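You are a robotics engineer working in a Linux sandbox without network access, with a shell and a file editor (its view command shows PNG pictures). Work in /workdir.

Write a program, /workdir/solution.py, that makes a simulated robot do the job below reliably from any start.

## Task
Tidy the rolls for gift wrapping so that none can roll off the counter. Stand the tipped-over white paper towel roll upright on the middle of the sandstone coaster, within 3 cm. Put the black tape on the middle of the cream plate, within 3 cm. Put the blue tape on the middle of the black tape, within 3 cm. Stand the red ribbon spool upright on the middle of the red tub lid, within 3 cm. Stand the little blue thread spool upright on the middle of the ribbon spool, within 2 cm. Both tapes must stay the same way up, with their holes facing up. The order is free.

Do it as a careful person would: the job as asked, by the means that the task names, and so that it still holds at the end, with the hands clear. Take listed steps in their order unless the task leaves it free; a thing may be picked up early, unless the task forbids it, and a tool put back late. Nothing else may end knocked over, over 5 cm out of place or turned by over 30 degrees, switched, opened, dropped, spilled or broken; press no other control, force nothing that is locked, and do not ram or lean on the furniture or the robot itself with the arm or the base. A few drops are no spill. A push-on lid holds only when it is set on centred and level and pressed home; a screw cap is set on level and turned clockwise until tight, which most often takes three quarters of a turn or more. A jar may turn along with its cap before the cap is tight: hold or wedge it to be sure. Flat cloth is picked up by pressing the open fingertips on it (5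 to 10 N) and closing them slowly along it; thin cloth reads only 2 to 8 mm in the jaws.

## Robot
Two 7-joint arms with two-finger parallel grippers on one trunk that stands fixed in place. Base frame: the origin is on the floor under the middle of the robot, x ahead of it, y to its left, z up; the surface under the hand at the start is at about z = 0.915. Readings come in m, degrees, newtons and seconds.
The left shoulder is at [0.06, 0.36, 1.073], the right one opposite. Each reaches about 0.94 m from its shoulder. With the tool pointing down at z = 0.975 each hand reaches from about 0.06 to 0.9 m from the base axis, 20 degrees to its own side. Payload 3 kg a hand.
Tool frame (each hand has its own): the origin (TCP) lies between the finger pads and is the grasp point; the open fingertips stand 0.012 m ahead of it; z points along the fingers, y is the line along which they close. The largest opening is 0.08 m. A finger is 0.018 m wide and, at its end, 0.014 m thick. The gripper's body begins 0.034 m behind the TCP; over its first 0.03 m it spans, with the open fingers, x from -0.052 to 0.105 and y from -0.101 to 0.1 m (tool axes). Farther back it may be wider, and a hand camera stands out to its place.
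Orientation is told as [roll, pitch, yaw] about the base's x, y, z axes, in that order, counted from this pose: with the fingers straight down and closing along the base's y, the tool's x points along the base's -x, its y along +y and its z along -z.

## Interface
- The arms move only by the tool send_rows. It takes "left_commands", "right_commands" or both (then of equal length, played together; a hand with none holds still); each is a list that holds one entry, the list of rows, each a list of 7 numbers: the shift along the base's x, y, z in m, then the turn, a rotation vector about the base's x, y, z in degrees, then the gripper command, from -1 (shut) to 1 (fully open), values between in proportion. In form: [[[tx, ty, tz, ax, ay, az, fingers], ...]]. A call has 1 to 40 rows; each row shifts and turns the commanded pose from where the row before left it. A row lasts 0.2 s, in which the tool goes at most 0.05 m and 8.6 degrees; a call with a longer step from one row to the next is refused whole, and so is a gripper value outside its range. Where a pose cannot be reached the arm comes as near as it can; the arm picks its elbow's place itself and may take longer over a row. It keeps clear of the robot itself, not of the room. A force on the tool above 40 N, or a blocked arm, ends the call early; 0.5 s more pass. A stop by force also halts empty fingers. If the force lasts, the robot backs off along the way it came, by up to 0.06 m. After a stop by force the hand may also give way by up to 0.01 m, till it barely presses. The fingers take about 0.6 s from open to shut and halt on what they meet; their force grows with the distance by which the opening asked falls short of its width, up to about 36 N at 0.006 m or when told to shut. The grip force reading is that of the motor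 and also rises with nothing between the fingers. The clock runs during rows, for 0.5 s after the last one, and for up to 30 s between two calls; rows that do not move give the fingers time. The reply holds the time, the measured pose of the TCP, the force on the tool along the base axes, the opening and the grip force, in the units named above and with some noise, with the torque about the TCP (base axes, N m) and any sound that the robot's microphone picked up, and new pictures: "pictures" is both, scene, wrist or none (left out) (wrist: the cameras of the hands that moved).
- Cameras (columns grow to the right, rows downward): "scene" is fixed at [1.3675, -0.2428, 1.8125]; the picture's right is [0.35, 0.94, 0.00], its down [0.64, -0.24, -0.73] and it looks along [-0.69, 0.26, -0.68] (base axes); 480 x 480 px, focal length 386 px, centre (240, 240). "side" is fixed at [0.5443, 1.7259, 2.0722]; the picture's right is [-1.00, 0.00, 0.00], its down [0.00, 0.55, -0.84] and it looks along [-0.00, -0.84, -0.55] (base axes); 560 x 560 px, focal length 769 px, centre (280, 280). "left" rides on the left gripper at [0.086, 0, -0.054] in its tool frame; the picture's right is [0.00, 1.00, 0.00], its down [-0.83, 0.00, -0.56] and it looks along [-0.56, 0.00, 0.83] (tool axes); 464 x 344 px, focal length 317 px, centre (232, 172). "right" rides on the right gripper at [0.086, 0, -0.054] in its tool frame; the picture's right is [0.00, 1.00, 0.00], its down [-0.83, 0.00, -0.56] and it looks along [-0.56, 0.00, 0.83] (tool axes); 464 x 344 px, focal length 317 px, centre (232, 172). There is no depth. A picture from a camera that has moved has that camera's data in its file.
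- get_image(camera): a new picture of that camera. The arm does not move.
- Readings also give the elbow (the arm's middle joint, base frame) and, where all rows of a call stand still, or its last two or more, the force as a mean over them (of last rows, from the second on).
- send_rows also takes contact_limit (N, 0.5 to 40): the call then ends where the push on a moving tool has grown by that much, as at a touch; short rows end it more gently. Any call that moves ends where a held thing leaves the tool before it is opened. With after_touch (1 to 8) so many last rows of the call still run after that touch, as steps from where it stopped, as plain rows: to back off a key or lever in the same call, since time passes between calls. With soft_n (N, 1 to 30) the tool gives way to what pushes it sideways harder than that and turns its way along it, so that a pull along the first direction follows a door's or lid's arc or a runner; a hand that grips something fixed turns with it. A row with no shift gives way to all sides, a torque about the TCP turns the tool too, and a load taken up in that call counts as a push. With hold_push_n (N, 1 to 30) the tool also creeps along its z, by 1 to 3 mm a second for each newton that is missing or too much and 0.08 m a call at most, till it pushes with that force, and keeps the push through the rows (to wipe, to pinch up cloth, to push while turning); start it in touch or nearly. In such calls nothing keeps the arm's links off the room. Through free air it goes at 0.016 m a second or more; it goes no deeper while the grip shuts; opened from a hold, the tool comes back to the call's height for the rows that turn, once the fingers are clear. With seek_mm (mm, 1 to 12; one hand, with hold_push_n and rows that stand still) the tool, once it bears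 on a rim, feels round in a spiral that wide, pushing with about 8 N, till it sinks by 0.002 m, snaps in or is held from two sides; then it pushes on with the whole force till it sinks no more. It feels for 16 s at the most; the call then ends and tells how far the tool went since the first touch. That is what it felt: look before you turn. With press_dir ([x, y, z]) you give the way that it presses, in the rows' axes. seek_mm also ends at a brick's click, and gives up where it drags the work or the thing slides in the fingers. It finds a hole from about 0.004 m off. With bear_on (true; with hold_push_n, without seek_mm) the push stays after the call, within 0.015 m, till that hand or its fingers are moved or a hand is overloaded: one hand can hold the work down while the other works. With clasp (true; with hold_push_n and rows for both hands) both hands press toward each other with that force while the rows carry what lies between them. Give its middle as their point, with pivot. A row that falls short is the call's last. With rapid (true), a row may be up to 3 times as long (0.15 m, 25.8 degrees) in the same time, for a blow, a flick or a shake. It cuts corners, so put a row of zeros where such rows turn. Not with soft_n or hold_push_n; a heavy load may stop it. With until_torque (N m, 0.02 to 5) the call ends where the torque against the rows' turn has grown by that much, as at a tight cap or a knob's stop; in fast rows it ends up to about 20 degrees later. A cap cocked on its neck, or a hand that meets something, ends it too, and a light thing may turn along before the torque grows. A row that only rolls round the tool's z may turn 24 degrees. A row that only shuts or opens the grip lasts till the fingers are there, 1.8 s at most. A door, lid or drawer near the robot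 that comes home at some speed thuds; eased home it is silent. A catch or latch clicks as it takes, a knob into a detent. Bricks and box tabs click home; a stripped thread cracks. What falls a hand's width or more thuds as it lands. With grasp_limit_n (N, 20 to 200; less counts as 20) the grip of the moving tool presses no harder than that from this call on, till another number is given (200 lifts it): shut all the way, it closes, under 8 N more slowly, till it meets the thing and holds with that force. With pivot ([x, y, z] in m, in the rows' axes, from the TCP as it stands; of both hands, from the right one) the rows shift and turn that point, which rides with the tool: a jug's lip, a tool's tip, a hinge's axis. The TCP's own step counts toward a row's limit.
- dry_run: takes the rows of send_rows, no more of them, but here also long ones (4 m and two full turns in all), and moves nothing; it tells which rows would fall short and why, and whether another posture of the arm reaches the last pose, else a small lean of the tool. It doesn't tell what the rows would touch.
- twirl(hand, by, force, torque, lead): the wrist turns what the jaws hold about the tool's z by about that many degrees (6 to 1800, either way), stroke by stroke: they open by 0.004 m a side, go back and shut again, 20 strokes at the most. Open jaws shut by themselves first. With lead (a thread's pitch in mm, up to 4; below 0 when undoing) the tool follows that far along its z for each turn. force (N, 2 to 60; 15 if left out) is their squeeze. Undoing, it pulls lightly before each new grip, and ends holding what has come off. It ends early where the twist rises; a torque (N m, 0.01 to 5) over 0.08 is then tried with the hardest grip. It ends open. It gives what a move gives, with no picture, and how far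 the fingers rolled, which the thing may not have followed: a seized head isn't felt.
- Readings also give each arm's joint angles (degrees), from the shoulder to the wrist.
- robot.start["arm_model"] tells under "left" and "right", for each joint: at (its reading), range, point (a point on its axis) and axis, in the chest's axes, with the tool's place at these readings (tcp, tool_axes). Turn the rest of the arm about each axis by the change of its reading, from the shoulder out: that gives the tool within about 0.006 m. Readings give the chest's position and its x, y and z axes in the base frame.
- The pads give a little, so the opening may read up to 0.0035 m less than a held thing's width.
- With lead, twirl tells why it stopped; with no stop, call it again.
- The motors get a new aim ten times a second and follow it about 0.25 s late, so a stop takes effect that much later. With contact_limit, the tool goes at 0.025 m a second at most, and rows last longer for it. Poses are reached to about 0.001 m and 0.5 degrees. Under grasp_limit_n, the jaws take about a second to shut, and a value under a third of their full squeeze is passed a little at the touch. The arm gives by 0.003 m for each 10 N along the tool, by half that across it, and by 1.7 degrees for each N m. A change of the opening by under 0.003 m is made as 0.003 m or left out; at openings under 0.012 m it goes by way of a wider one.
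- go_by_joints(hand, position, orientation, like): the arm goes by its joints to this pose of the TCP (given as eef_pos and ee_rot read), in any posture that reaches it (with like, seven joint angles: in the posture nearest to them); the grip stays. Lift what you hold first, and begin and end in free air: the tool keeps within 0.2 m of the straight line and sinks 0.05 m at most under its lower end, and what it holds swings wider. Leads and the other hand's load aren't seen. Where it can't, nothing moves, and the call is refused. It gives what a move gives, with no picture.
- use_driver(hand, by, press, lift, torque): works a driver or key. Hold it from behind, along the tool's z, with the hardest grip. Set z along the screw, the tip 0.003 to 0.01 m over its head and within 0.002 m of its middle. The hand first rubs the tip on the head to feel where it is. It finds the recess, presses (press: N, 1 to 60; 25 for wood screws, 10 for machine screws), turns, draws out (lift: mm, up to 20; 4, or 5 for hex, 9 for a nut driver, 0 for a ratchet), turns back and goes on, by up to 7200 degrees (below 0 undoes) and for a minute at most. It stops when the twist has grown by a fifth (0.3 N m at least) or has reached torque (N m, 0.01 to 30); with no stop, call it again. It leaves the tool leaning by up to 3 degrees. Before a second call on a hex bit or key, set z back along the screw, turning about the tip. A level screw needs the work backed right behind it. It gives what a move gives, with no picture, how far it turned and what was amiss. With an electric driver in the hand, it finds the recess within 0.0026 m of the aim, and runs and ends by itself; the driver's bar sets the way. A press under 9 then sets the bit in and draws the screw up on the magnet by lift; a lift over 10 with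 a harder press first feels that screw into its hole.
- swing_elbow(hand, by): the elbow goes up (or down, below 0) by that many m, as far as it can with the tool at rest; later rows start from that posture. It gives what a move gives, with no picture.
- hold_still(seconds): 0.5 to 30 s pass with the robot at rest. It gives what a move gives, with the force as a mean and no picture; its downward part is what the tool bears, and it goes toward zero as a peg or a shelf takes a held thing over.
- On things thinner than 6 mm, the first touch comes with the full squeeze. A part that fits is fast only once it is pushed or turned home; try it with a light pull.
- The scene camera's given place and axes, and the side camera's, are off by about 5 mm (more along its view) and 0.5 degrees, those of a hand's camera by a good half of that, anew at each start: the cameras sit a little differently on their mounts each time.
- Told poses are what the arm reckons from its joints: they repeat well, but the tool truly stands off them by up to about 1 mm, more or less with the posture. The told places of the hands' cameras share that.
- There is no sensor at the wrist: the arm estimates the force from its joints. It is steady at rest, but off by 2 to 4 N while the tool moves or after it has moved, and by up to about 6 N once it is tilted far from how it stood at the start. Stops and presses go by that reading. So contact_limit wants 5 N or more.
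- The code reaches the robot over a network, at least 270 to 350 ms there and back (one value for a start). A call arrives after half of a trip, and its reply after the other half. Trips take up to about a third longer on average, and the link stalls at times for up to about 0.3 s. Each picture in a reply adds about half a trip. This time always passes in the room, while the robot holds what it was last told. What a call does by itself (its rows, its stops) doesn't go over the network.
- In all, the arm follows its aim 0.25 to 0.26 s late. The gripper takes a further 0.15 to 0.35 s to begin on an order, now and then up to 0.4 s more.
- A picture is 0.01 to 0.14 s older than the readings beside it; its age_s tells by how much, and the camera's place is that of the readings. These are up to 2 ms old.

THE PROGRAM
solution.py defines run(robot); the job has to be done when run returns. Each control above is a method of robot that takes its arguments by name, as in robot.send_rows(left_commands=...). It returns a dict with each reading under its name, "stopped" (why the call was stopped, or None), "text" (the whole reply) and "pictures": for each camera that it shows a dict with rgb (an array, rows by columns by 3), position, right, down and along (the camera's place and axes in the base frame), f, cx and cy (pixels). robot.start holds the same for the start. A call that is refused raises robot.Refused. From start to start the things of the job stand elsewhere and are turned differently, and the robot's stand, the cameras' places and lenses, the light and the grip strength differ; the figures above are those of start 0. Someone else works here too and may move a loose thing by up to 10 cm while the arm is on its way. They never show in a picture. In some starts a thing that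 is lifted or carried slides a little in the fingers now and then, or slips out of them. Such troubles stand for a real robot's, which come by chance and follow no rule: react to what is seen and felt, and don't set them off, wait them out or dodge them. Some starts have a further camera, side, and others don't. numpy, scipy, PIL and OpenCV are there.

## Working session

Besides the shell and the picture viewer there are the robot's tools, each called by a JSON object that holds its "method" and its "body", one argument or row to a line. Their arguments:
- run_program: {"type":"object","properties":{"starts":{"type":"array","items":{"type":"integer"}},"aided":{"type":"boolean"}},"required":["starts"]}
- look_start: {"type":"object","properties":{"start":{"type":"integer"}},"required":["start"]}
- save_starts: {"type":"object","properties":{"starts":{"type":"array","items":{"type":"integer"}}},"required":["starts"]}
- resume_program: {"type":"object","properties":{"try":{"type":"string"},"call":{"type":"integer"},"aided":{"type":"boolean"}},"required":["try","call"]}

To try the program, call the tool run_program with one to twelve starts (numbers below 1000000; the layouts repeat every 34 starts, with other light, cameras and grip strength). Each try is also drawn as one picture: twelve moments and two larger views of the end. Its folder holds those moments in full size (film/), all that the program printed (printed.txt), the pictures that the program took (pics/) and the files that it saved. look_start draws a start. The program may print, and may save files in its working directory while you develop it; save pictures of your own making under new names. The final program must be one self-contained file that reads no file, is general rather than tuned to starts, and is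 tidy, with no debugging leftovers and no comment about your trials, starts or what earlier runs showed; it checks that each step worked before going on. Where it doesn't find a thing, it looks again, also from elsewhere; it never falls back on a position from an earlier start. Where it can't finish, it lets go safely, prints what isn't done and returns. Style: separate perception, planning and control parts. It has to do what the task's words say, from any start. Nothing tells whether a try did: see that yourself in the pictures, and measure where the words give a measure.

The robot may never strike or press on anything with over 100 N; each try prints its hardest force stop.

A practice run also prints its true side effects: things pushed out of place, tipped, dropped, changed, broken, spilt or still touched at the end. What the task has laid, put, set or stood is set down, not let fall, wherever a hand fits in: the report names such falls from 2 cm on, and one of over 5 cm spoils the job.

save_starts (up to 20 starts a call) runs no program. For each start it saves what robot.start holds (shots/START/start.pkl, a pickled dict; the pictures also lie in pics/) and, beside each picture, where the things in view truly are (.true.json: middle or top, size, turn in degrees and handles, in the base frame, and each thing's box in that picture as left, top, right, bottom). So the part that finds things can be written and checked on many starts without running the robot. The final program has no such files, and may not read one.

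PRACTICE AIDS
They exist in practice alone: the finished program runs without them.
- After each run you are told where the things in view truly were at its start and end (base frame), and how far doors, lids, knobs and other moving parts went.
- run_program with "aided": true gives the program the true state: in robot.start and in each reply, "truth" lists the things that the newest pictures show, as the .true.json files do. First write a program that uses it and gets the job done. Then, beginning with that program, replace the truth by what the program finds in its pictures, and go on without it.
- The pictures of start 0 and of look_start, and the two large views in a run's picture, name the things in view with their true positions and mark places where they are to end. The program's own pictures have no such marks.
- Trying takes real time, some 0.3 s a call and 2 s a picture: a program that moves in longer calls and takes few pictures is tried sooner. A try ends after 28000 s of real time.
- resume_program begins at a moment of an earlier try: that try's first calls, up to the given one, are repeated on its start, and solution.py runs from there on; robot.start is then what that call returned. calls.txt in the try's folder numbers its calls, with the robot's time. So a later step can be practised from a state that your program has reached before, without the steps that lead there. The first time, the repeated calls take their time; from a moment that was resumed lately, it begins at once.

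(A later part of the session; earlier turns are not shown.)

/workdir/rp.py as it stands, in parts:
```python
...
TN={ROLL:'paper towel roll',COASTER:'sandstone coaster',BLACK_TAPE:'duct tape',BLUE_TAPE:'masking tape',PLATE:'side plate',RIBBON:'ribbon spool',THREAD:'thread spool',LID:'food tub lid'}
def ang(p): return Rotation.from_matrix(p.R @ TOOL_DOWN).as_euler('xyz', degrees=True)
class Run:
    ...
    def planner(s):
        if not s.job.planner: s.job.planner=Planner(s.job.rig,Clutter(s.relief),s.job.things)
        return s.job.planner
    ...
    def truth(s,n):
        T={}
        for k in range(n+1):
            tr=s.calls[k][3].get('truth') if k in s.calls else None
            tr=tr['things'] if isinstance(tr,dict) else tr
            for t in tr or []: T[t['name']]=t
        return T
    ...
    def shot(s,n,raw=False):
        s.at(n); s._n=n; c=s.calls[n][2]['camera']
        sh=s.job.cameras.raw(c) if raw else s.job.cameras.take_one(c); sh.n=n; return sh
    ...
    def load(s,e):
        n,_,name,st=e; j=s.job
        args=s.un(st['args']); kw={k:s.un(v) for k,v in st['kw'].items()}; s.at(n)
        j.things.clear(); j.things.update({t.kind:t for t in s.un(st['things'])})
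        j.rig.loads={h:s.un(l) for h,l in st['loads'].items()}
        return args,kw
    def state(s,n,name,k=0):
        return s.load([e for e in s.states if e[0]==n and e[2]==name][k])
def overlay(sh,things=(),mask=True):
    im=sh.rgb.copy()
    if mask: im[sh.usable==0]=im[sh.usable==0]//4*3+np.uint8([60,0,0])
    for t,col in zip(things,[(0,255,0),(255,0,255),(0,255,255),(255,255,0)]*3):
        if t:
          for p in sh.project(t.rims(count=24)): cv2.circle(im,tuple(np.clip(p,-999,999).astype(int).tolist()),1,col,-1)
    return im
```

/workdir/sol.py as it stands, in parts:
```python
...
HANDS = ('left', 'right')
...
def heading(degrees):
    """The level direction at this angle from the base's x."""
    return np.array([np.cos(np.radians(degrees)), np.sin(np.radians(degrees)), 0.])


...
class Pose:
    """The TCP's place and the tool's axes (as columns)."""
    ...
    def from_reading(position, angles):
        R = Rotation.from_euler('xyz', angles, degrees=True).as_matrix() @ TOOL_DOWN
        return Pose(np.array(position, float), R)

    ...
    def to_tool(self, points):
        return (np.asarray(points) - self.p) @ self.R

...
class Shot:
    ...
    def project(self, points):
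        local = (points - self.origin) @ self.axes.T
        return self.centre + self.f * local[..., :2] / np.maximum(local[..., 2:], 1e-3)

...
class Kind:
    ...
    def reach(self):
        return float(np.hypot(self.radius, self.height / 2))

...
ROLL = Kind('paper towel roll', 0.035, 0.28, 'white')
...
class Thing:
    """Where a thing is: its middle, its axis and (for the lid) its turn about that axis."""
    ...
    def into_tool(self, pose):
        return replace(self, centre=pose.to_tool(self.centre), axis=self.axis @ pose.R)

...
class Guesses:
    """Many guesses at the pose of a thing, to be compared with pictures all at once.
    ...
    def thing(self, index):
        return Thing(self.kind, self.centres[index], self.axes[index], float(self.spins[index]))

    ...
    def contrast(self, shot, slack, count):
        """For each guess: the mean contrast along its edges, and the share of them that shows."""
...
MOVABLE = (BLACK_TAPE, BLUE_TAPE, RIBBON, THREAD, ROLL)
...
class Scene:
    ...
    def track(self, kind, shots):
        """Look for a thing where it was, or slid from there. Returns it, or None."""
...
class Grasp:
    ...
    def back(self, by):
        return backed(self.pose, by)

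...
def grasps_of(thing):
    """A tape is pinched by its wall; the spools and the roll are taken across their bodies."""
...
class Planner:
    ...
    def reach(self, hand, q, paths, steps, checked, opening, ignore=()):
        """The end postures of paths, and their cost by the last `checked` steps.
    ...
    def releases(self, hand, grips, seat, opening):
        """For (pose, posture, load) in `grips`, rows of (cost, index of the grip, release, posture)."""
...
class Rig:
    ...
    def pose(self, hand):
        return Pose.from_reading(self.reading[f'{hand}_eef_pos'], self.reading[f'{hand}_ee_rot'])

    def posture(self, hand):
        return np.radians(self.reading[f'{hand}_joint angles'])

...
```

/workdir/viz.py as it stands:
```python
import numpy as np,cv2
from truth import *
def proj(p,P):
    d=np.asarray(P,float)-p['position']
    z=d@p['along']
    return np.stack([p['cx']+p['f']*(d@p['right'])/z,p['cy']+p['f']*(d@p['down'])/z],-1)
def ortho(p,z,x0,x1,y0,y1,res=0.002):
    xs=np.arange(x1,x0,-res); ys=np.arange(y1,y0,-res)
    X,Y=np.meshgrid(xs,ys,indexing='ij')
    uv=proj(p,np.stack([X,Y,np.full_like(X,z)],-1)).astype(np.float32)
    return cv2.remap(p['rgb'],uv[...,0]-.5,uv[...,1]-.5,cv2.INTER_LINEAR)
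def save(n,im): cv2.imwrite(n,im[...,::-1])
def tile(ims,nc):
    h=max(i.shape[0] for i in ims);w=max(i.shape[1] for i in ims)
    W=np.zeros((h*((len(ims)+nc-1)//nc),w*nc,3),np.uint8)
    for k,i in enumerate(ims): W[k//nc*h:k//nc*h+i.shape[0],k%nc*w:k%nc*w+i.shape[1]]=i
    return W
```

```bash
cd /workdir && cat > t1.py <<'EOF'
from rp import *
r=Run('007',22); ims=[]
for n in list(range(34,52)):
    T=r.truth(n); print(n,r.calls[n][1],r.calls[n][3].get('time_s'),T['side plate']['centre'],T['side plate'].get('tilt'),T['duct tape']['centre'],T['duct tape'].get('tilt'))
for n in (26,38,40,42,44,47,49,39,43):
    ims.append(r.shot(n).rgb[:400])
save('/tmp/a.png',tile(ims,3))
print(r.calls[37][2]); print(r.calls[46][2])
EOF
python t1.py | cut -c1-600
```

```text
34 send_rows 68.5 [0.448, 0.067, 0.924] 0 [0.412, -0.27, 0.939] 0
35 send_rows 70.2 [0.448, 0.067, 0.924] 0 [0.415, -0.27, 0.939] 0
36 send_rows 71.7 [0.448, 0.067, 0.924] 0 [0.415, -0.27, 0.969] 0
37 send_rows 76.5 [0.389, 0.197, 0.924] 0 [0.45, 0.066, 0.944] 4
38 get_image None [0.389, 0.197, 0.924] 0 [0.45, 0.066, 0.944] 4
39 get_image None [0.389, 0.197, 0.924] 0 [0.451, 0.066, 0.944] 4
40 get_image None [0.389, 0.197, 0.924] 0 [0.451, 0.066, 0.944] 4
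41 get_image None [0.389, 0.197, 0.924] 0 [0.451, 0.066, 0.944] 4
42 get_image None [0.389, 0.197, 0.924] 0 [0.451, 0.066, 0.944] 4
43 get_image None [0.389, 0.197, 0.924] 0 [0.451, 0.066, 0.944] 4
44 get_image None [0.389, 0.197, 0.924] 0 [0.451, 0.066, 0.944] 4
45 get_image None [0.389, 0.197, 0.924] 0 [0.451, 0.066, 0.944] 4
46 send_rows 83.5 [0.257, 0.317, 0.118] 149 [0.391, 0.197, 0.943] 5
47 get_image None [7.348, -57.699, -60.009] 163 [0.391, 0.197, 0.944] 5
48 get_image None [7.348, -57.699, -60.009] 163 [0.391, 0.197, 0.944] 5
49 get_image None [7.348, -57.699, -60.009] 163 [0.391, 0.197, 0.944] 5
50 get_image None [7.348, -57.699, -60.009] 163 [0.391, 0.197, 0.944] 5
51 get_image None [7.348, -57.699, -60.009] 163 [0.391, 0.197, 0.944] 5
{'right_commands': [[[0.0, 0.0, 0.0067001301134699265, 0.0, 0.0, 0.0, -1.0], [0.015265056304347935, 0.019966737849230223, 0.0, 0.009931810958145713, 0.007648331309113842, 0.9374990459366679, -1.0], [0.015265056304347935, 0.019966737849230223, 0.0, 0.009931810958145713, 0.007648331309113842, 0.9374990459366679, -1.0], [0.015265056304347935, 0.019966737849230223, 0.0, 0.009931810958145713, 0.007648331309113842, 0.9374990459366679, -1.0], [0.015265056304347935, 0.019966737849230223, 0.0, 0.009931810958145713, 0.007648331309113842, 0.9374990459366679, -1.0], [0.015265056304347935, 0.01996673784923
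{'right_commands': [[[-0.008830421331717722, 0.023497006065928177, 0.0, -0.030314990055148802, -0.03994004025062741, 2.499994275618774, -1.0], [-0.008830421331717722, 0.023497006065928177, 0.0, -0.030314990055148802, -0.03994004025062741, 2.499994275618774, -1.0], [-0.008830421331717722, 0.023497006065928177, 0.0, -0.030314990055148802, -0.03994004025062741, 2.499994275618774, -1.0], [-0.008830421331717742, 0.023497006065928177, 0.0, -0.030314990055152823, -0.03994004025063271, 2.499994275619106, -1.0], [-0.008830421331717742, 0.023497006065928177, 0.0, -0.030314990055152823, -0.03994004025063
```

View /tmp/a.png

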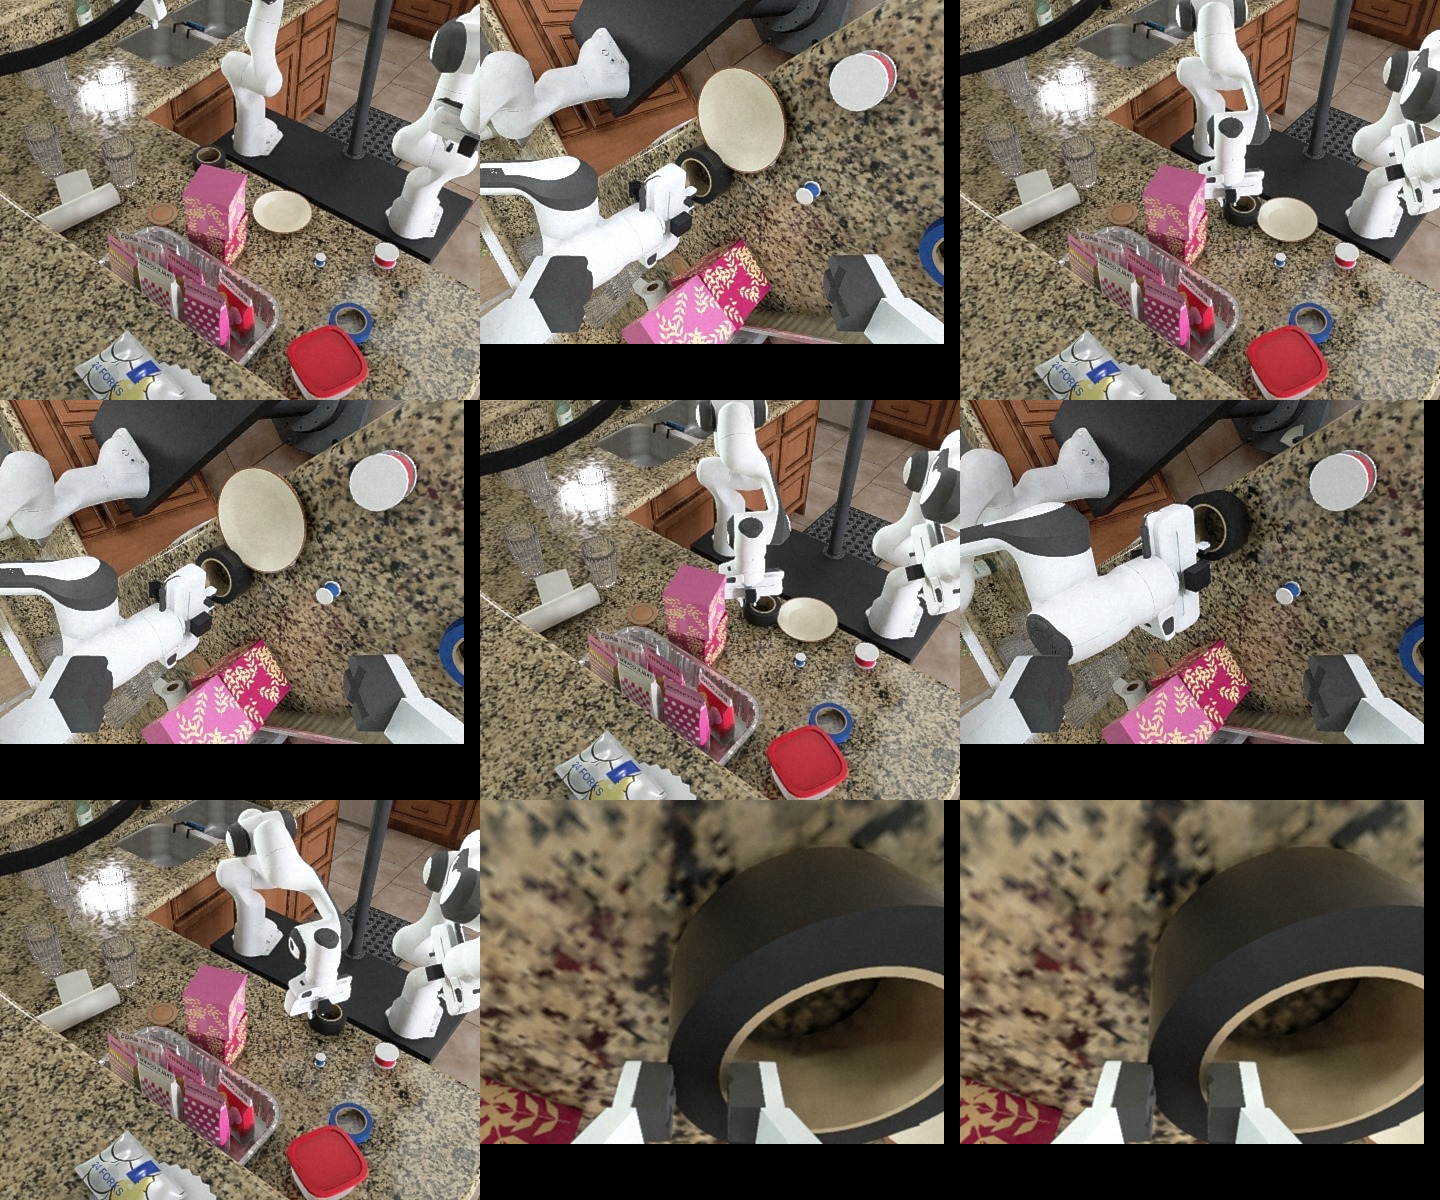

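```bash
cd /workdir && cat > t_slip.py <<'EOF'
from rp import *
import re
run=sys.argv[1]
for d in sorted(glob.glob(f'runs/{run}_start*')):
    s=int(d.split('start')[1]); r=Run(run,s)
    held={}; T={}
    for n in sorted(r.calls):
        _,name,k,q=r.calls[n]
        tr=q.get('truth'); tr=tr['things'] if isinstance(tr,dict) else tr
        for t in tr or []: T[t['name']]=t
        if name!='send_rows': continue
        for h in HANDS:
            if h+'_commands' not in k: continue
            P=Pose.from_reading(q[h+'_eef_pos'],q[h+'_ee_rot']); shut=k[h+'_commands'][0][-1][6]<-.99
            if not shut: held.pop(h,None); continue
            if h not in held:
                nm=min((TN[x] for x in MOVABLE if TN[x] in T),key=lambda x:np.linalg.norm(T[x]['centre']-P.p))
                held[h]=[nm,P.to_tool(T[nm]['centre']),q['time_s'],0]
                continue
            nm,c0,t0,_=held[h]; c=P.to_tool(T[nm]['centre'])
            if np.linalg.norm(c-c0)>0.004:
                print(s,'#%d'%n,nm,'t+%.1f'%(q['time_s']-t0),'rows',len(k[h+'_commands'][0]),'tcp z %.0f'%(P.p[2]*1000),'moved in tool',((c-c0)*1000).round(),'now',T[nm]['centre'],'tilt',T[nm].get('tilt'),'w %.1f'%(q[h+'_grip_width']*1000),(q['stopped'] or '')[:60]); held[h][1]=c
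EOF
python t_slip.py 007; python t_slip.py 006
```

```text
17 #66 masking tape t+4.3 rows 17 tcp z 1016 moved in tool [-8. 11. 84.] now [0.658, 0.238, 0.928] tilt 0 w 0.0 stopped in row 9 (left hand): the held thing left the tool; 
17 #116 ribbon spool t+5.7 rows 22 tcp z 1075 moved in tool [-22. -12. 117.] now [0.604, 0.492, 0.949] tilt 90 w 0.0 stopped in row 13 (left hand): the held thing left the tool;
18 #36 duct tape t+1.5 rows 3 tcp z 974 moved in tool [ 0.  0. 26.] now [0.417, -0.277, 0.943] tilt 0 w 19.6 
18 #37 duct tape t+3.7 rows 11 tcp z 980 moved in tool [ 20. -59.  10.] now [0.42, -0.244, 0.939] tilt 0 w 0.0 stopped in row 5 (right hand): the held thing left the tool;
19 #173 thread spool t+6.8 rows 20 tcp z 1104 moved in tool [-2.  0.  4.] now [0.763, 0.411, 1.096] tilt 0 w 24.1 
22 #37 duct tape t+6.3 rows 17 tcp z 981 moved in tool [ 3. -2. 32.] now [0.45, 0.066, 0.944] tilt 4 w 17.0 
22 #64 duct tape t+29.7 rows 13 tcp z 981 moved in tool [-31.  40.   5.] now [0.398, 0.093, 0.939] tilt 0 w 0.0 stopped in row 7 (right hand): the held thing left the tool;
22 #251 duct tape t+3.9 rows 4 tcp z 975 moved in tool [-1. -0. 31.] now [0.662, 0.282, 0.939] tilt 0 w 18.3 
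1 #144 duct tape t+1.5 rows 3 tcp z 975 moved in tool [ 1. -0. 31.] now [0.342, -0.113, 0.939] tilt 0 w 17.3 
1 #145 duct tape t+3.1 rows 11 tcp z 979 moved in tool [ 12. -17.   5.] now [0.347, -0.116, 0.939] tilt 0 w 0.0 stopped in row 2 (right hand): the held thing left the tool;
1 #273 paper towel roll t+11.5 rows 40 tcp z 1136 moved in tool [-7.  1.  1.] now [0.719, -0.219, 1.111] tilt 179 w 53.7 
3 #102 duct tape t+5.2 rows 11 tcp z 982 moved in tool [-1.  3. 31.] now [0.499, 0.067, 0.945] tilt 0 w 0.0 stopped in row 11 (right hand): the held thing left the tool
```

```bash
cd /workdir && awk '$1>205 && $1<243' runs/007_start17/log.txt | cut -c1-200 | head -24; echo; awk '$1>290 && $1<340' runs/007_start18/log.txt | cut -c1-200 | grep -v '  #'; echo;  awk '$1>225 && $1<245' runs/007_start21/log.txt | cut -c1-200; echo; grep -v '  #' runs/007_start13/log.txt | grep -n 'attempt\|find_again\|inspect\|None [0-9]' | grep -v look_cl | cut -c1-150
```

```text
 205.8   #112 send l 1 (445 483 978) (0 12 -30) q (-5 -13 -9 146 -13 56 -36) F (-1 0 1) w 79.5/0 
 208.6   #113 send l 10 (438 487 942) (0 12 -30) q (-6 -9 -10 149 -13 50 -36) F (-2 1 1) w 79.5/0 
 210.7   #114 send l 1 (438 487 942) (-0 12 -30) q (-6 -9 -10 149 -13 50 -36) F (-2 0 1) w 60.0/39 
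 212.1   #115 send l 3 (438 487 972) (-0 12 -30) q (-6 -13 -10 147 -13 55 -37) F (0 -0 -1) w 60.0/39 
 212.1 line_up left tub lid
 212.1   best_release left -> [6.95 <(835 504 1045)(-0 12 -120)>] 0.8s
 216.4   #116 send l 22 (616 494 1075) (-0 12 -70) q (-1 5 -9 111 -12 66 -76) F (0 0 0) w 0.0/30 stopped in row 13 (left hand): the held thing left the tool; the comma
 216.4 SETBACK in line_up the ribbon spool slipped
 216.4 let_go left <ribbon spool (616 494 935) l0 b47 q0.81 w0.66 err(12 2 -14) t90>
 218.5   #117 send l 1 (616 494 1075) (-0 12 -70) q (-1 5 -9 111 -12 66 -76) F (0 -0 0) w 80.1/0 
 220.3   #118 send l 5 (621 483 1133) (-0 12 -70) q (-1 4 -8 104 -12 75 -76) F (-1 -0 -0) w 80.1/0 
 221.7   #119 send l 3 (625 471 1192) (-0 12 -70) q (0 4 -8 96 -11 83 -76) F (-1 -1 -0) w 80.1/0 
 221.7 attempt ribbon spool
 221.7 find_again ribbon spool
 221.7   viewpoint left ribbon spool -> <(556 611 1295)(-0 8 -63)> 0.2s
 224.1   #120 send l 6 (556 612 1295) (-0 8 -63) q (-9 2 -16 83 -7 95 -88) F (-0 1 1) w 80.1/0 
 224.1   viewpoint left ribbon spool -> <(700 425 1280)(-19 23 -150)> 0.3s
 228.7   #122 send l 14 (700 423 1279) (-19 23 -150) q (4 10 -1 80 -28 82 -141) F (-1 0 0) w 80.1/0 
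 228.7   find ribbon spool [le121 le123] -> <ribbon spool (603 493 949) l90 b119 q0.64 w0.76 err(-1 1 0) t90> 0.2s
 228.7   look_closely ribbon spool [le121 le123] -> None 0.1s
 234.9   #124 send l 22 (399 520 1360) (0 10 0) q (-8 -20 -10 94 -8 115 -20) F (0 0 1) w 80.1/0 
 236.0   #125 swin l 0 (399 520 1360) (0 10 0) q (-8 -20 -10 94 -8 115 -20) F (0 1 1) w 80.1/0 
 240.2   #126 send r 16 (400 -521 1359) (0 10 0) q (-7 -20 -11 94 -7 115 -20) F (0 0 0) w 50.4/0 
 241.3   #127 swin r 0 (400 -520 1360) (0 10 0) q (-7 -20 -11 94 -7 115 -20) F (0 0 0) w 50.4/0 

 294.9   transfer paper towel roll (595 -243 922) -> <plan 15 right g(819 -478 956)(0 -6 -14) r(590 -246 1062)(-0 84 -149) q(-0 -9 7 148 146 48 23)> 1.7s
 294.9   viewpoint left coaster -> <(447 2 1316)(-0 -6 -59)> 0.2s
 300.6 pick right paper towel roll 
 304.7   track paper towel roll [ri176] -> <paper towel roll (821 -477 950) l90 b165 q0.86 w0.59 err(2 1 -1) t90> 0.1s
 308.1   track paper towel roll [ri178] -> <paper towel roll (828 -478 950) l90 b166 q0.84 w0.55 err(9 -0 -1) t90> 0.1s
 308.1   track paper towel roll [ri179] -> <paper towel roll (841 -482 950) l90 b166 q0.87 w0.58 err(22 -4 -1) t90> 0.1s
 308.1   track paper towel roll [ri180] -> <paper towel roll (854 -485 950) l90 b165 q0.86 w0.59 err(35 -7 -1) t90> 0.1s
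 308.1   track paper towel roll [ri181] -> <paper towel roll (854 -485 950) l90 b165 q0.82 w0.56 err(35 -7 -1) t90> 0.1s
 312.9 SETBACK in pick the paper towel roll is not where it was
 312.9 attempt paper towel roll
 323.2   transfer paper towel roll (595 -243 922) -> <plan 21 right g(835 -480 956)(0 -6 -15) r(590 -246 1082)(-0 84 -150) q(-3 -12 10 147 146 45 25)> 1.4s
 323.2   viewpoint left coaster -> <(507 -108 1286)(24 19 -119)> 0.2s
 330.5 pick right paper towel roll 
 334.2   track paper towel roll [ri189] -> <paper towel roll (836 -481 950) l90 b165 q0.70 w0.45 err(17 -3 -1) t90> 0.1s
 334.2   track paper towel roll [ri190] -> <paper towel roll (822 -477 950) l90 b165 q0.87 w0.58 err(3 1 -1) t90> 0.1s
 334.2   track paper towel roll [ri191] -> <paper towel roll (822 -477 950) l90 b165 q0.87 w0.58 err(3 1 -1) t90> 0.1s
 337.2 SETBACK in pick the paper towel roll is not where it was
 337.2 attempt paper towel roll

 226.7   #124 send l 16 (784 522 1108) (0 0 -10) q (-4 40 -16 55 10 86 -26) F (-1 -2 -0) w 24.8/38 
 226.7   track ribbon spool [le125 ri126 sc127 si128] -> <ribbon spool (784 523 1038) l0 b0 q0.97 w2.09 err(-1 -0 0) t0> 0.0s
 229.8   #129 send l 1 (783 521 1096) (0 0 -10) q (-3 40 -16 58 10 83 -26) F (-0 -3 1) w 24.8/38 
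 229.8   track ribbon spool [le130 ri131 sc132 si133] -> <ribbon spool (785 523 1038) l0 b0 q0.96 w1.92 err(-0 -0 0) t0> 0.1s
 229.8 set_down left (784 523 1058)
 234.3   #134 send l 9 (784 522 1077) (0 0 -10) q (-3 39 -15 61 10 81 -27) F (1 -3 2) w 24.8/38 stopped in row 7 (left hand): the force on the tool changed by as much
 234.3 let_go left <thread spool (784 523 1074) l0 b0 q1.00 w0.00 err(1 2 0) t0>
 235.9   #135 send l 1 (784 522 1077) (0 0 -10) q (-3 39 -15 61 10 81 -27) F (1 -2 1) w 58.6/0 
 237.8   #136 send l 5 (784 522 1138) (0 0 -10) q (-5 42 -15 47 10 91 -26) F (-1 -3 -1) w 58.6/0 
 239.0   #137 send l 3 (784 522 1167) (0 0 -10) q (-9 51 -13 26 10 103 -25) F (-0 -3 1) w 58.6/0 
 239.0 SETBACK in let_go the left hand did not arrive (out of reach)
 239.0 attempt thread spool
 239.0 find_again thread spool
 239.0   viewpoint left thread spool -> <(678 503 1290)(-27 16 78)> 0.3s
 243.1   #138 send l 14 (678 503 1290) (-27 16 78) q (-6 4 -15 88 30 74 56) F (-1 -2 -1) w 58.6/0 
 243.1   viewpoint left thread spool -> <(492 642 1341)(-0 -21 -22)> 0.2s

9:  36.1 attempt black tape
22:  86.7 attempt blue tape
35: 133.2 attempt ribbon spool
48: 184.7 attempt thread spool
61: 238.2 attempt paper towel roll
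70: 283.1   in_hand right [le154 ri155 sc156 si157] -> None 0.1s
76: 298.5 inspect
79: 317.0   track black tape [le178 sc179 si180] -> None 0.1s
88: 342.9 attempt black tape
89: 342.9 find_again black tape
92: 352.6   find black tape [le194 le196] -> None 0.1s
96: 356.5 inspect
99: 366.7   track black tape [le202 sc203 si204] -> None 0.1s
108: 392.5 attempt black tape
109: 392.5 find_again black tape
112: 402.3   find black tape [le218 le220] -> None 0.0s
114: 406.3   find black tape [le218 le220 le222] -> None 0.2s
117: 455.5 inspect
```

```bash
cd /workdir && cat > t1.py <<'EOF'
from rp import *
r=Run('007',17)
a,k=r.state(127,'transfer'); P=r.planner(); thing,seat=a
print(thing,seat,{k.name:t.centre for k,t in r.job.things.items()})
grasps=grasps_of(thing); hand='left'; start=P.rig.pose(hand)
paths = [[start, g.back(g.look_from), g.back(g.pause_at), g.pose] for g in grasps]
post,c=P.reach(hand,P.rig.posture(hand),paths,(10,1,1),3,0.08,(thing.kind,))
for g,cc,q in zip(grasps,c,post):
    rel=P.releases(hand,[(g.pose,q[-1],thing.into_tool(g.pose))],seat,0.08)
    print(ang(g.pose).round(),'%.0f'%cc,np.degrees(q[-1]).round(),sorted(round(x[0]) for x in rel)[:4])
r=Run('007',18); ims=[]
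for n in (176,178,180,189):
    e=[e for e in r.states if e[0]==n and e[2]=='track'][0]; (kind,shots),_=r.load(e); t=r.job.scene.track(kind,shots)
    ims.append(overlay(shots[0],[t,Thing(ROLL,np.array([0.819,-0.478,0.951]),heading(-14))]))
save('/tmp/a.png',tile(ims,2))
EOF
python t1.py | cut -c1-600; grep -h "in_hand" runs/007_start*/log.txt | cut -c1-170
```

```text
Thing(kind=Kind(name='ribbon spool', radius=0.034, height=0.04, colour='white', core=0.0, wound='red', wound_radius=0.031, squareness=2.0), centre=array([0.603, 0.493, 0.949]), axis=array([-0.479,  0.878,  0.   ]), spin=0.0, quality=0.6423170758321035, weight=0.7561444466116244) [0.834 0.505 1.018] {'plate': array([0.499, 0.082, 0.924]), 'coaster': array([ 0.553, -0.337,  0.918]), 'tub lid': array([0.834, 0.505, 1.013]), 'thread spool': array([0.604, 0.414, 0.931]), 'paper towel roll': array([ 0.917, -0.428,  0.95 ]), 'black tape': array([0.498, 0.085, 0.946]), 'blue tape': array([0.496, 0.085
[ -0. -20. 119.] 1014 [-17.  14.   8. 118. -25.  58. 125.] [1015, 1015, 1015, 1015]
[  0.   0. 119.] 1 [-16.  10.   2. 124.  -1.  46. 105.] [1035, 1035, 1035, 1035]
[  0.  20. 119.] 1 [-14.  10.  -4. 126.  30.  44.  79.] [1021, 1021, 1021, 1021]
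[  0.  35. 119.] 1 [-14.  11.  -8. 125.  50.  51.  62.] [1011, 1011, 1011, 1011]
[  0.  45. 119.] 1 [-14.  13. -11. 125.  60.  58.  53.] [1008, 1008, 1008, 1008]
[ -0. -20. -61.] 1 [   5.   11.  -23.  126.   34.   46. -104.] [1015, 1015, 1015, 1015]
[  0.   0. -61.] 1 [  1.  11. -15. 124.   4.  46. -78.] [1035, 1035, 1035, 1036]
[  0.  20. -61.] 1 [ -1.  14.  -8. 118. -20.  56. -58.] [1021, 1021, 1021, 1021]
[  0.  35. -61.] 1 [ -1.  18.  -4. 113. -33.  68. -48.] [1011, 1011, 1011, 1011]
[  0.  45. -61.] 2 [ -0.  22.  -2. 109. -40.  77. -44.] [1008, 1008, 1008, 1008]
 283.1   in_hand right [le154 ri155 sc156 si157] -> None 0.1s
 290.1   in_hand right [le155 ri156 sc157 si158] -> <paper towel roll (501 -181 1091) l0 b-157 q0.56 w0.71 err(1 -0 -2) t180> 0.1s
 287.0   in_hand right [le154 ri155 sc156 si157] -> <paper towel roll (672 -239 1085) l0 b103 q0.86 w0.86 err(0 -1 -4) t180> 0.1s
 327.4   in_hand right [le175 ri176 sc177 si178] -> <paper towel roll (534 -165 1090) l1 b139 q0.94 w0.94 err(2 -0 -4) t180> 0.1s
 278.2   in_hand right [le138 ri139 sc140 si141] -> <paper towel roll (555 -330 1093) l2 b69 q0.48 w0.80 err(4 7 6) t180> 0.2s
 416.2   in_hand right [le224 ri225 sc226 si227] -> None 0.1s
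 282.1   in_hand right [le154 ri155 sc156 si157] -> None 0.2s
 291.4   in_hand right [le156 ri157 sc158 si159] -> <paper towel roll (509 -469 1099) l2 b126 q0.64 w0.95 err(-1 2 2) t0> 0.1s
 632.7   in_hand right [le350 ri351 sc352 si353] -> <paper towel roll (687 -232 1093) l0 b-161 q0.45 w0.37 err(2 0 -1) t0> 0.2s
```

View /tmp/a.png

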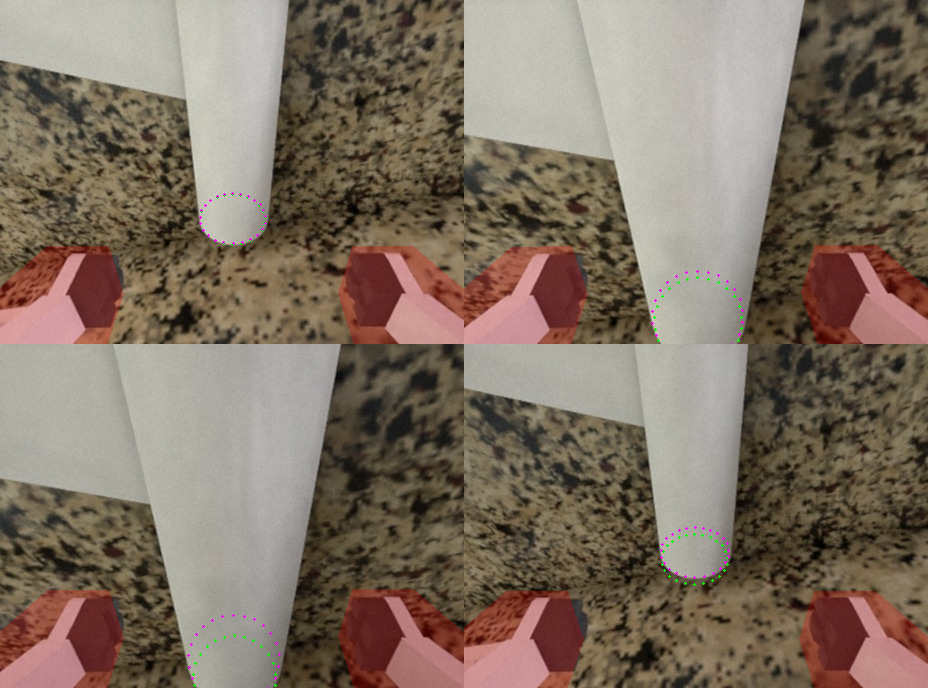

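```bash
cd /workdir && cat > t1.py <<'EOF'
from rp import *
ims=[]
for s in (13,19,20,17):
    r=Run('007',s)
    e=[e for e in r.states if e[2]=='in_hand'][0]; (hand,shots),_=r.load(e); held=r.job.rig.held(hand)
    print(s,held.centre,held.lean,r.truth(e[0])['paper towel roll'])
    for sh in shots:
        g=Guesses(ROLL,held.centre[None],held.axis[None],np.zeros(1)); print('  ',sh.camera,*g.contrast(sh,0.003,48))
        im=overlay(sh,[held])
        if sh.camera not in HANDS:
            c=np.clip(sh.project(held.centre).astype(int),[116,86],999); im=cv2.resize(im[c[1]-86:c[1]+86,c[0]-116:c[0]+116],None,fx=2,fy=2)
        ims.append(cv2.resize(im,None,fx=.8,fy=.8))
save('/tmp/a.png',tile(ims,4))
EOF
python t1.py | cut -c1-300
```

```text
13 [ 0.629 -0.233  1.091] 0.19634741040445766 {'name': 'paper towel roll', 'centre': [0.628, -0.234, 1.101], 'size': [0.072, 0.068, 0.28], 'yaw': 14.0, 'tilt': 180, 'foot_top_z': [0.961, 1.242]}
   left [0.056] [0.686]
   right [0.] [0.]
   scene [0.024] [0.779]
   side [-0.003] [0.407]
19 [ 0.435 -0.433  1.092] 0.5000860458372703 {'name': 'paper towel roll', 'centre': [0.436, -0.433, 1.093], 'size': [0.072, 0.068, 0.28], 'yaw': 29.0, 'tilt': 180, 'foot_top_z': [0.952, 1.233]}
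   left [0.129] [0.599]
   right [0.] [0.]
   scene [0.09] [0.535]
   side [0.269] [0.355]
20 [ 0.57  -0.201  1.092] 0.14233672451424778 {'name': 'paper towel roll', 'centre': [0.57, -0.202, 1.086], 'size': [0.072, 0.068, 0.28], 'yaw': 60.0, 'tilt': 179, 'foot_top_z': [0.946, 1.227]}
   left [0.288] [0.657]
   right [-0.185] [0.127]
   scene [0.112] [0.57]
   side [0.126] [0.57]
17 [ 0.552 -0.336  1.093] 0.3206422428434177 {'name': 'paper towel roll', 'centre': [0.551, -0.337, 1.087], 'size': [0.072, 0.068, 0.28], 'yaw': 45.0, 'tilt': 180, 'foot_top_z': [0.947, 1.228]}
   left [0.355] [0.645]
   right [0.1] [0.135]
   scene [0.416] [0.576]
   side [0.381] [0.628]
```

View /tmp/a.png

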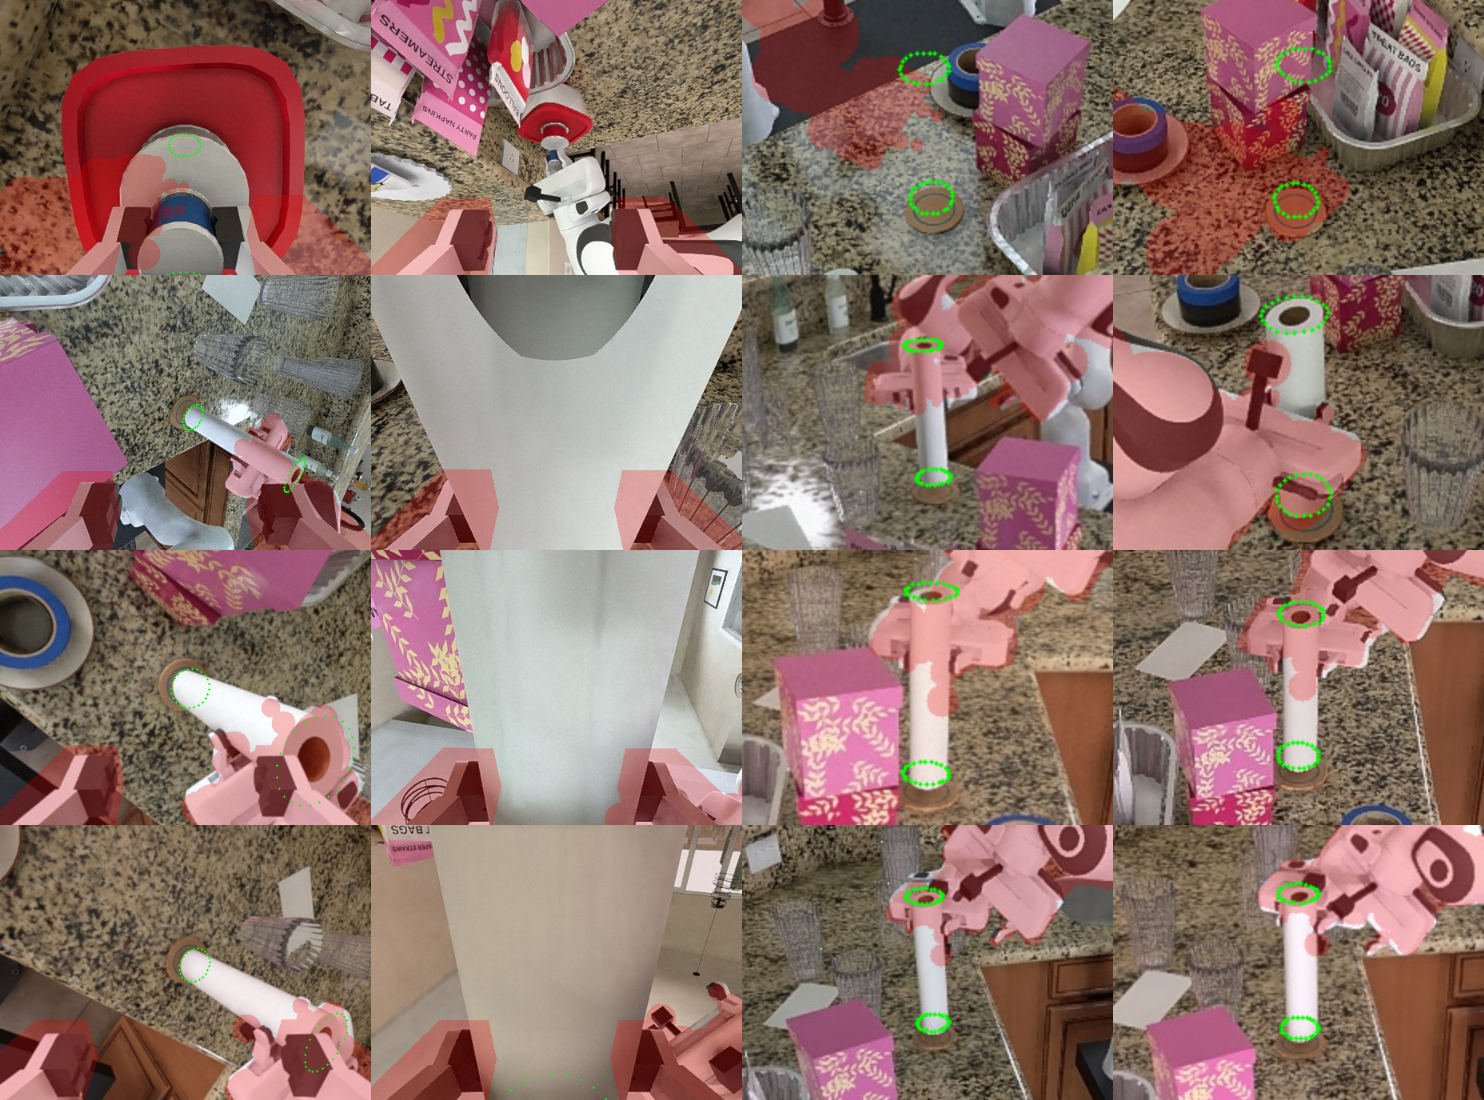

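```bash
cd /workdir && ls runs/007_start13/pics | grep -c png; ls runs/007_start13/pics | grep png | sed -n '60,110p' | tr '\n' ' '; sed -n '150,158p' runs/007_start13/calls.txt; grep -n "REFUSED" runs/007_start*/log.txt | head -3; grep -v '  #' runs/007_start22/log.txt | awk '$1>280 && $1<420' | grep 'find\|attempt\|SETB\|track' | cut -c1-170; awk '$1>512 && $1<535' runs/007_start22/log.txt | cut -c1-200;  awk '$1>578 && $1<592' runs/007_start22/log.txt | cut -c1-200
```

```text
133
150_right.png 151_scene.png 152_side.png 154_left.png 155_right.png 156_scene.png 157_side.png 162_left.png 163_right.png 172_right.png 174_right.png 181_left.png 182_right.png 183_scene.png 184_side.png 185_left.png 186_right.png 187_scene.png 188_side.png 190_left.png 191_right.png 192_scene.png 193_side.png 198_left.png 199_right.png 206_left.png 207_scene.png 208_side.png 210_left.png 211_scene.png 212_side.png 214_right.png 215_scene.png 216_side.png 222_left.png 225_left.png 227_left.png 231_left.png 232_scene.png 233_side.png 235_left.png 236_scene.png 237_side.png 239_right.png 240_scene.png 241_side.png 247_left.png 250_left.png 252_left.png 257_left.png 258_right.png 150 270.6 s send_rows
151 273.0 s send_rows
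152 274.5 s send_rows
153 283.1 s send_rows
154 283.5 s get_image
155 284.1 s get_image
156 284.6 s get_image
157 285.1 s get_image
158 285.9 s get_image
 282.6   find plate [le141 le143 le145 le150] -> None 0.3s
 282.6 SETBACK in find_again the plate is nowhere to be seen
 282.6 attempt black tape
 282.6 find_again plate
 293.2   find plate [le176 le178] -> None 0.0s
 297.5   find plate [le176 le178 le180] -> None 0.1s
 341.5   find plate [le176 le178 le180 le185] -> <plate (897 183 924) l0 b0 q0.69 w0.08 err(-6451 57882 60933) t163> 0.3s
 341.5 find_again black tape
 351.3   find black tape [le211 le213] -> <black tape (398 96 939) l0 b0 q0.79 w1.18 err(0 3 0) t0> 0.0s
 363.8   track black tape [le217] -> <black tape (398 95 939) l0 b0 q0.75 w0.60 err(0 2 0) t0> 0.0s
 366.9   track black tape [le219] -> <black tape (398 95 939) l0 b0 q0.74 w0.46 err(0 2 0) t0> 0.0s
 385.5 attempt black tape
 385.5 find_again black tape
 394.2   find black tape [le230 le232] -> <black tape (642 213 939) l0 b0 q0.74 w0.96 err(1 2 0) t0> 0.0s
 408.3   track black tape [le236] -> <black tape (641 213 939) l0 b0 q0.77 w0.62 err(0 2 0) t0> 0.0s
 410.6   track black tape [le238] -> <black tape (706 210 939) l0 b0 q0.63 w0.30 err(1 3 -0) t0> 0.0s
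 410.6   track black tape [le239] -> <black tape (706 209 939) l0 b0 q0.64 w0.31 err(1 2 -0) t0> 0.1s
 413.8 SETBACK in pick the black tape is not where it was
 413.8 attempt black tape
 515.3   #291 send l 1 (848 478 1063) (0 12 -120) q (-13 49 14 49 -21 76 -121) F (-2 0 1) w 59.8/38 
 515.3   track tub lid [le292 ri293 sc294 si295] -> <tub lid (850 476 1013) l0 b0 q0.73 w1.43 err(2 0 0) t0> 0.1s
 515.3 set_down left (849 479 1018)
 519.9   #296 send l 9 (849 478 1046) (0 12 -120) q (-13 49 14 51 -21 74 -121) F (-0 0 1) w 59.8/38 stopped in row 7 (left hand): the force on the tool changed by as much
 519.9 let_go left <ribbon spool (849 479 1038) l0 b0 q1.00 w0.00 err(1 1 0) t0>
 521.4   #297 send l 1 (849 478 1046) (0 12 -120) q (-13 49 14 51 -21 74 -121) F (0 0 1) w 79.8/0 
 523.0   #298 send l 4 (842 467 1105) (0 12 -120) q (-12 49 14 43 -21 83 -122) F (0 0 -0) w 79.8/0 
 524.7   #299 send l 3 (837 459 1146) (0 12 -120) q (-8 55 13 25 -21 93 -124) F (0 -1 1) w 79.8/0 
 524.7 SETBACK in let_go the left hand did not arrive (out of reach)
 524.7 attempt ribbon spool
 524.7 find_again ribbon spool
 524.7   viewpoint left ribbon spool -> None 0.1s
 524.7   viewpoint right ribbon spool -> <(580 121 1348)(0 -26 53)> 0.1s
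 526.8   #300 send r 4 (580 121 1348) (0 -26 53) q (21 20 29 61 -7 76 -7) F (0 -0 2) w 50.4/0 
 526.8   viewpoint left ribbon spool -> None 0.2s
 526.8   viewpoint right ribbon spool -> <(670 -103 1359)(0 -32 73)> 0.1s
 530.3   #302 send r 8 (670 -103 1360) (0 -32 73) q (-5 14 26 68 20 81 -54) F (-1 1 0) w 50.4/0 
 530.3   find ribbon spool [ri301 ri303] -> <ribbon spool (848 478 1038) l0 b0 q0.99 w1.67 err(-0 0 0) t0> 0.3s
 530.3   look_closely ribbon spool [ri301 ri303] -> None 0.0s
 530.3 attempt thread spool
 532.5   #304 send l 20 (835 458 1150) (0 12 -120) q (-8 53 12 27 -20 93 -124) F (-1 1 -0) w 79.8/0 
 532.5 SETBACK in attempt the left hand did not arrive (out of reach)
 532.5 attempt thread spool
 578.7   #328 send l 9 (847 478 1077) (-0 -10 15) q (-14 45 10 54 -8 72 10) F (-1 -0 2) w 24.8/38 stopped in row 7 (left hand): the force on the tool changed by as much
 578.7 let_go left <thread spool (848 478 1074) l0 b0 q1.00 w0.00 err(-1 0 0) t0>
 580.9   #329 send l 1 (848 477 1077) (-0 -10 15) q (-14 46 10 52 -8 73 9) F (-1 0 2) w 58.8/0 
 582.6   #330 send l 4 (838 474 1135) (-0 -10 15) q (-13 45 10 44 -8 81 9) F (-1 1 1) w 58.8/0 
 584.1   #331 send l 3 (828 472 1183) (-0 -10 15) q (-10 52 9 25 -8 94 8) F (-1 1 2) w 58.8/0 
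 584.1   find thread spool [le332 ri333] -> <thread spool (850 481 1074) l0 b0 q0.61 w0.68 err(2 3 0) t0> 0.7s
 584.1 attempt paper towel roll
 587.0   #334 send l 14 (827 472 1186) (-0 -10 15) q (-11 51 9 26 -8 93 8) F (-1 1 1) w 58.8/0 
 587.0 SETBACK in attempt the left hand did not arrive (out of reach)
 587.0 attempt paper towel roll
 588.1   #335 send l 18 (826 472 1188) (-0 -10 15) q (-11 51 8 27 -8 93 8) F (-1 0 0) w 58.8/0 
 588.1 SETBACK in attempt the left hand did not arrive (out of reach)
 588.1 attempt paper towel roll
```

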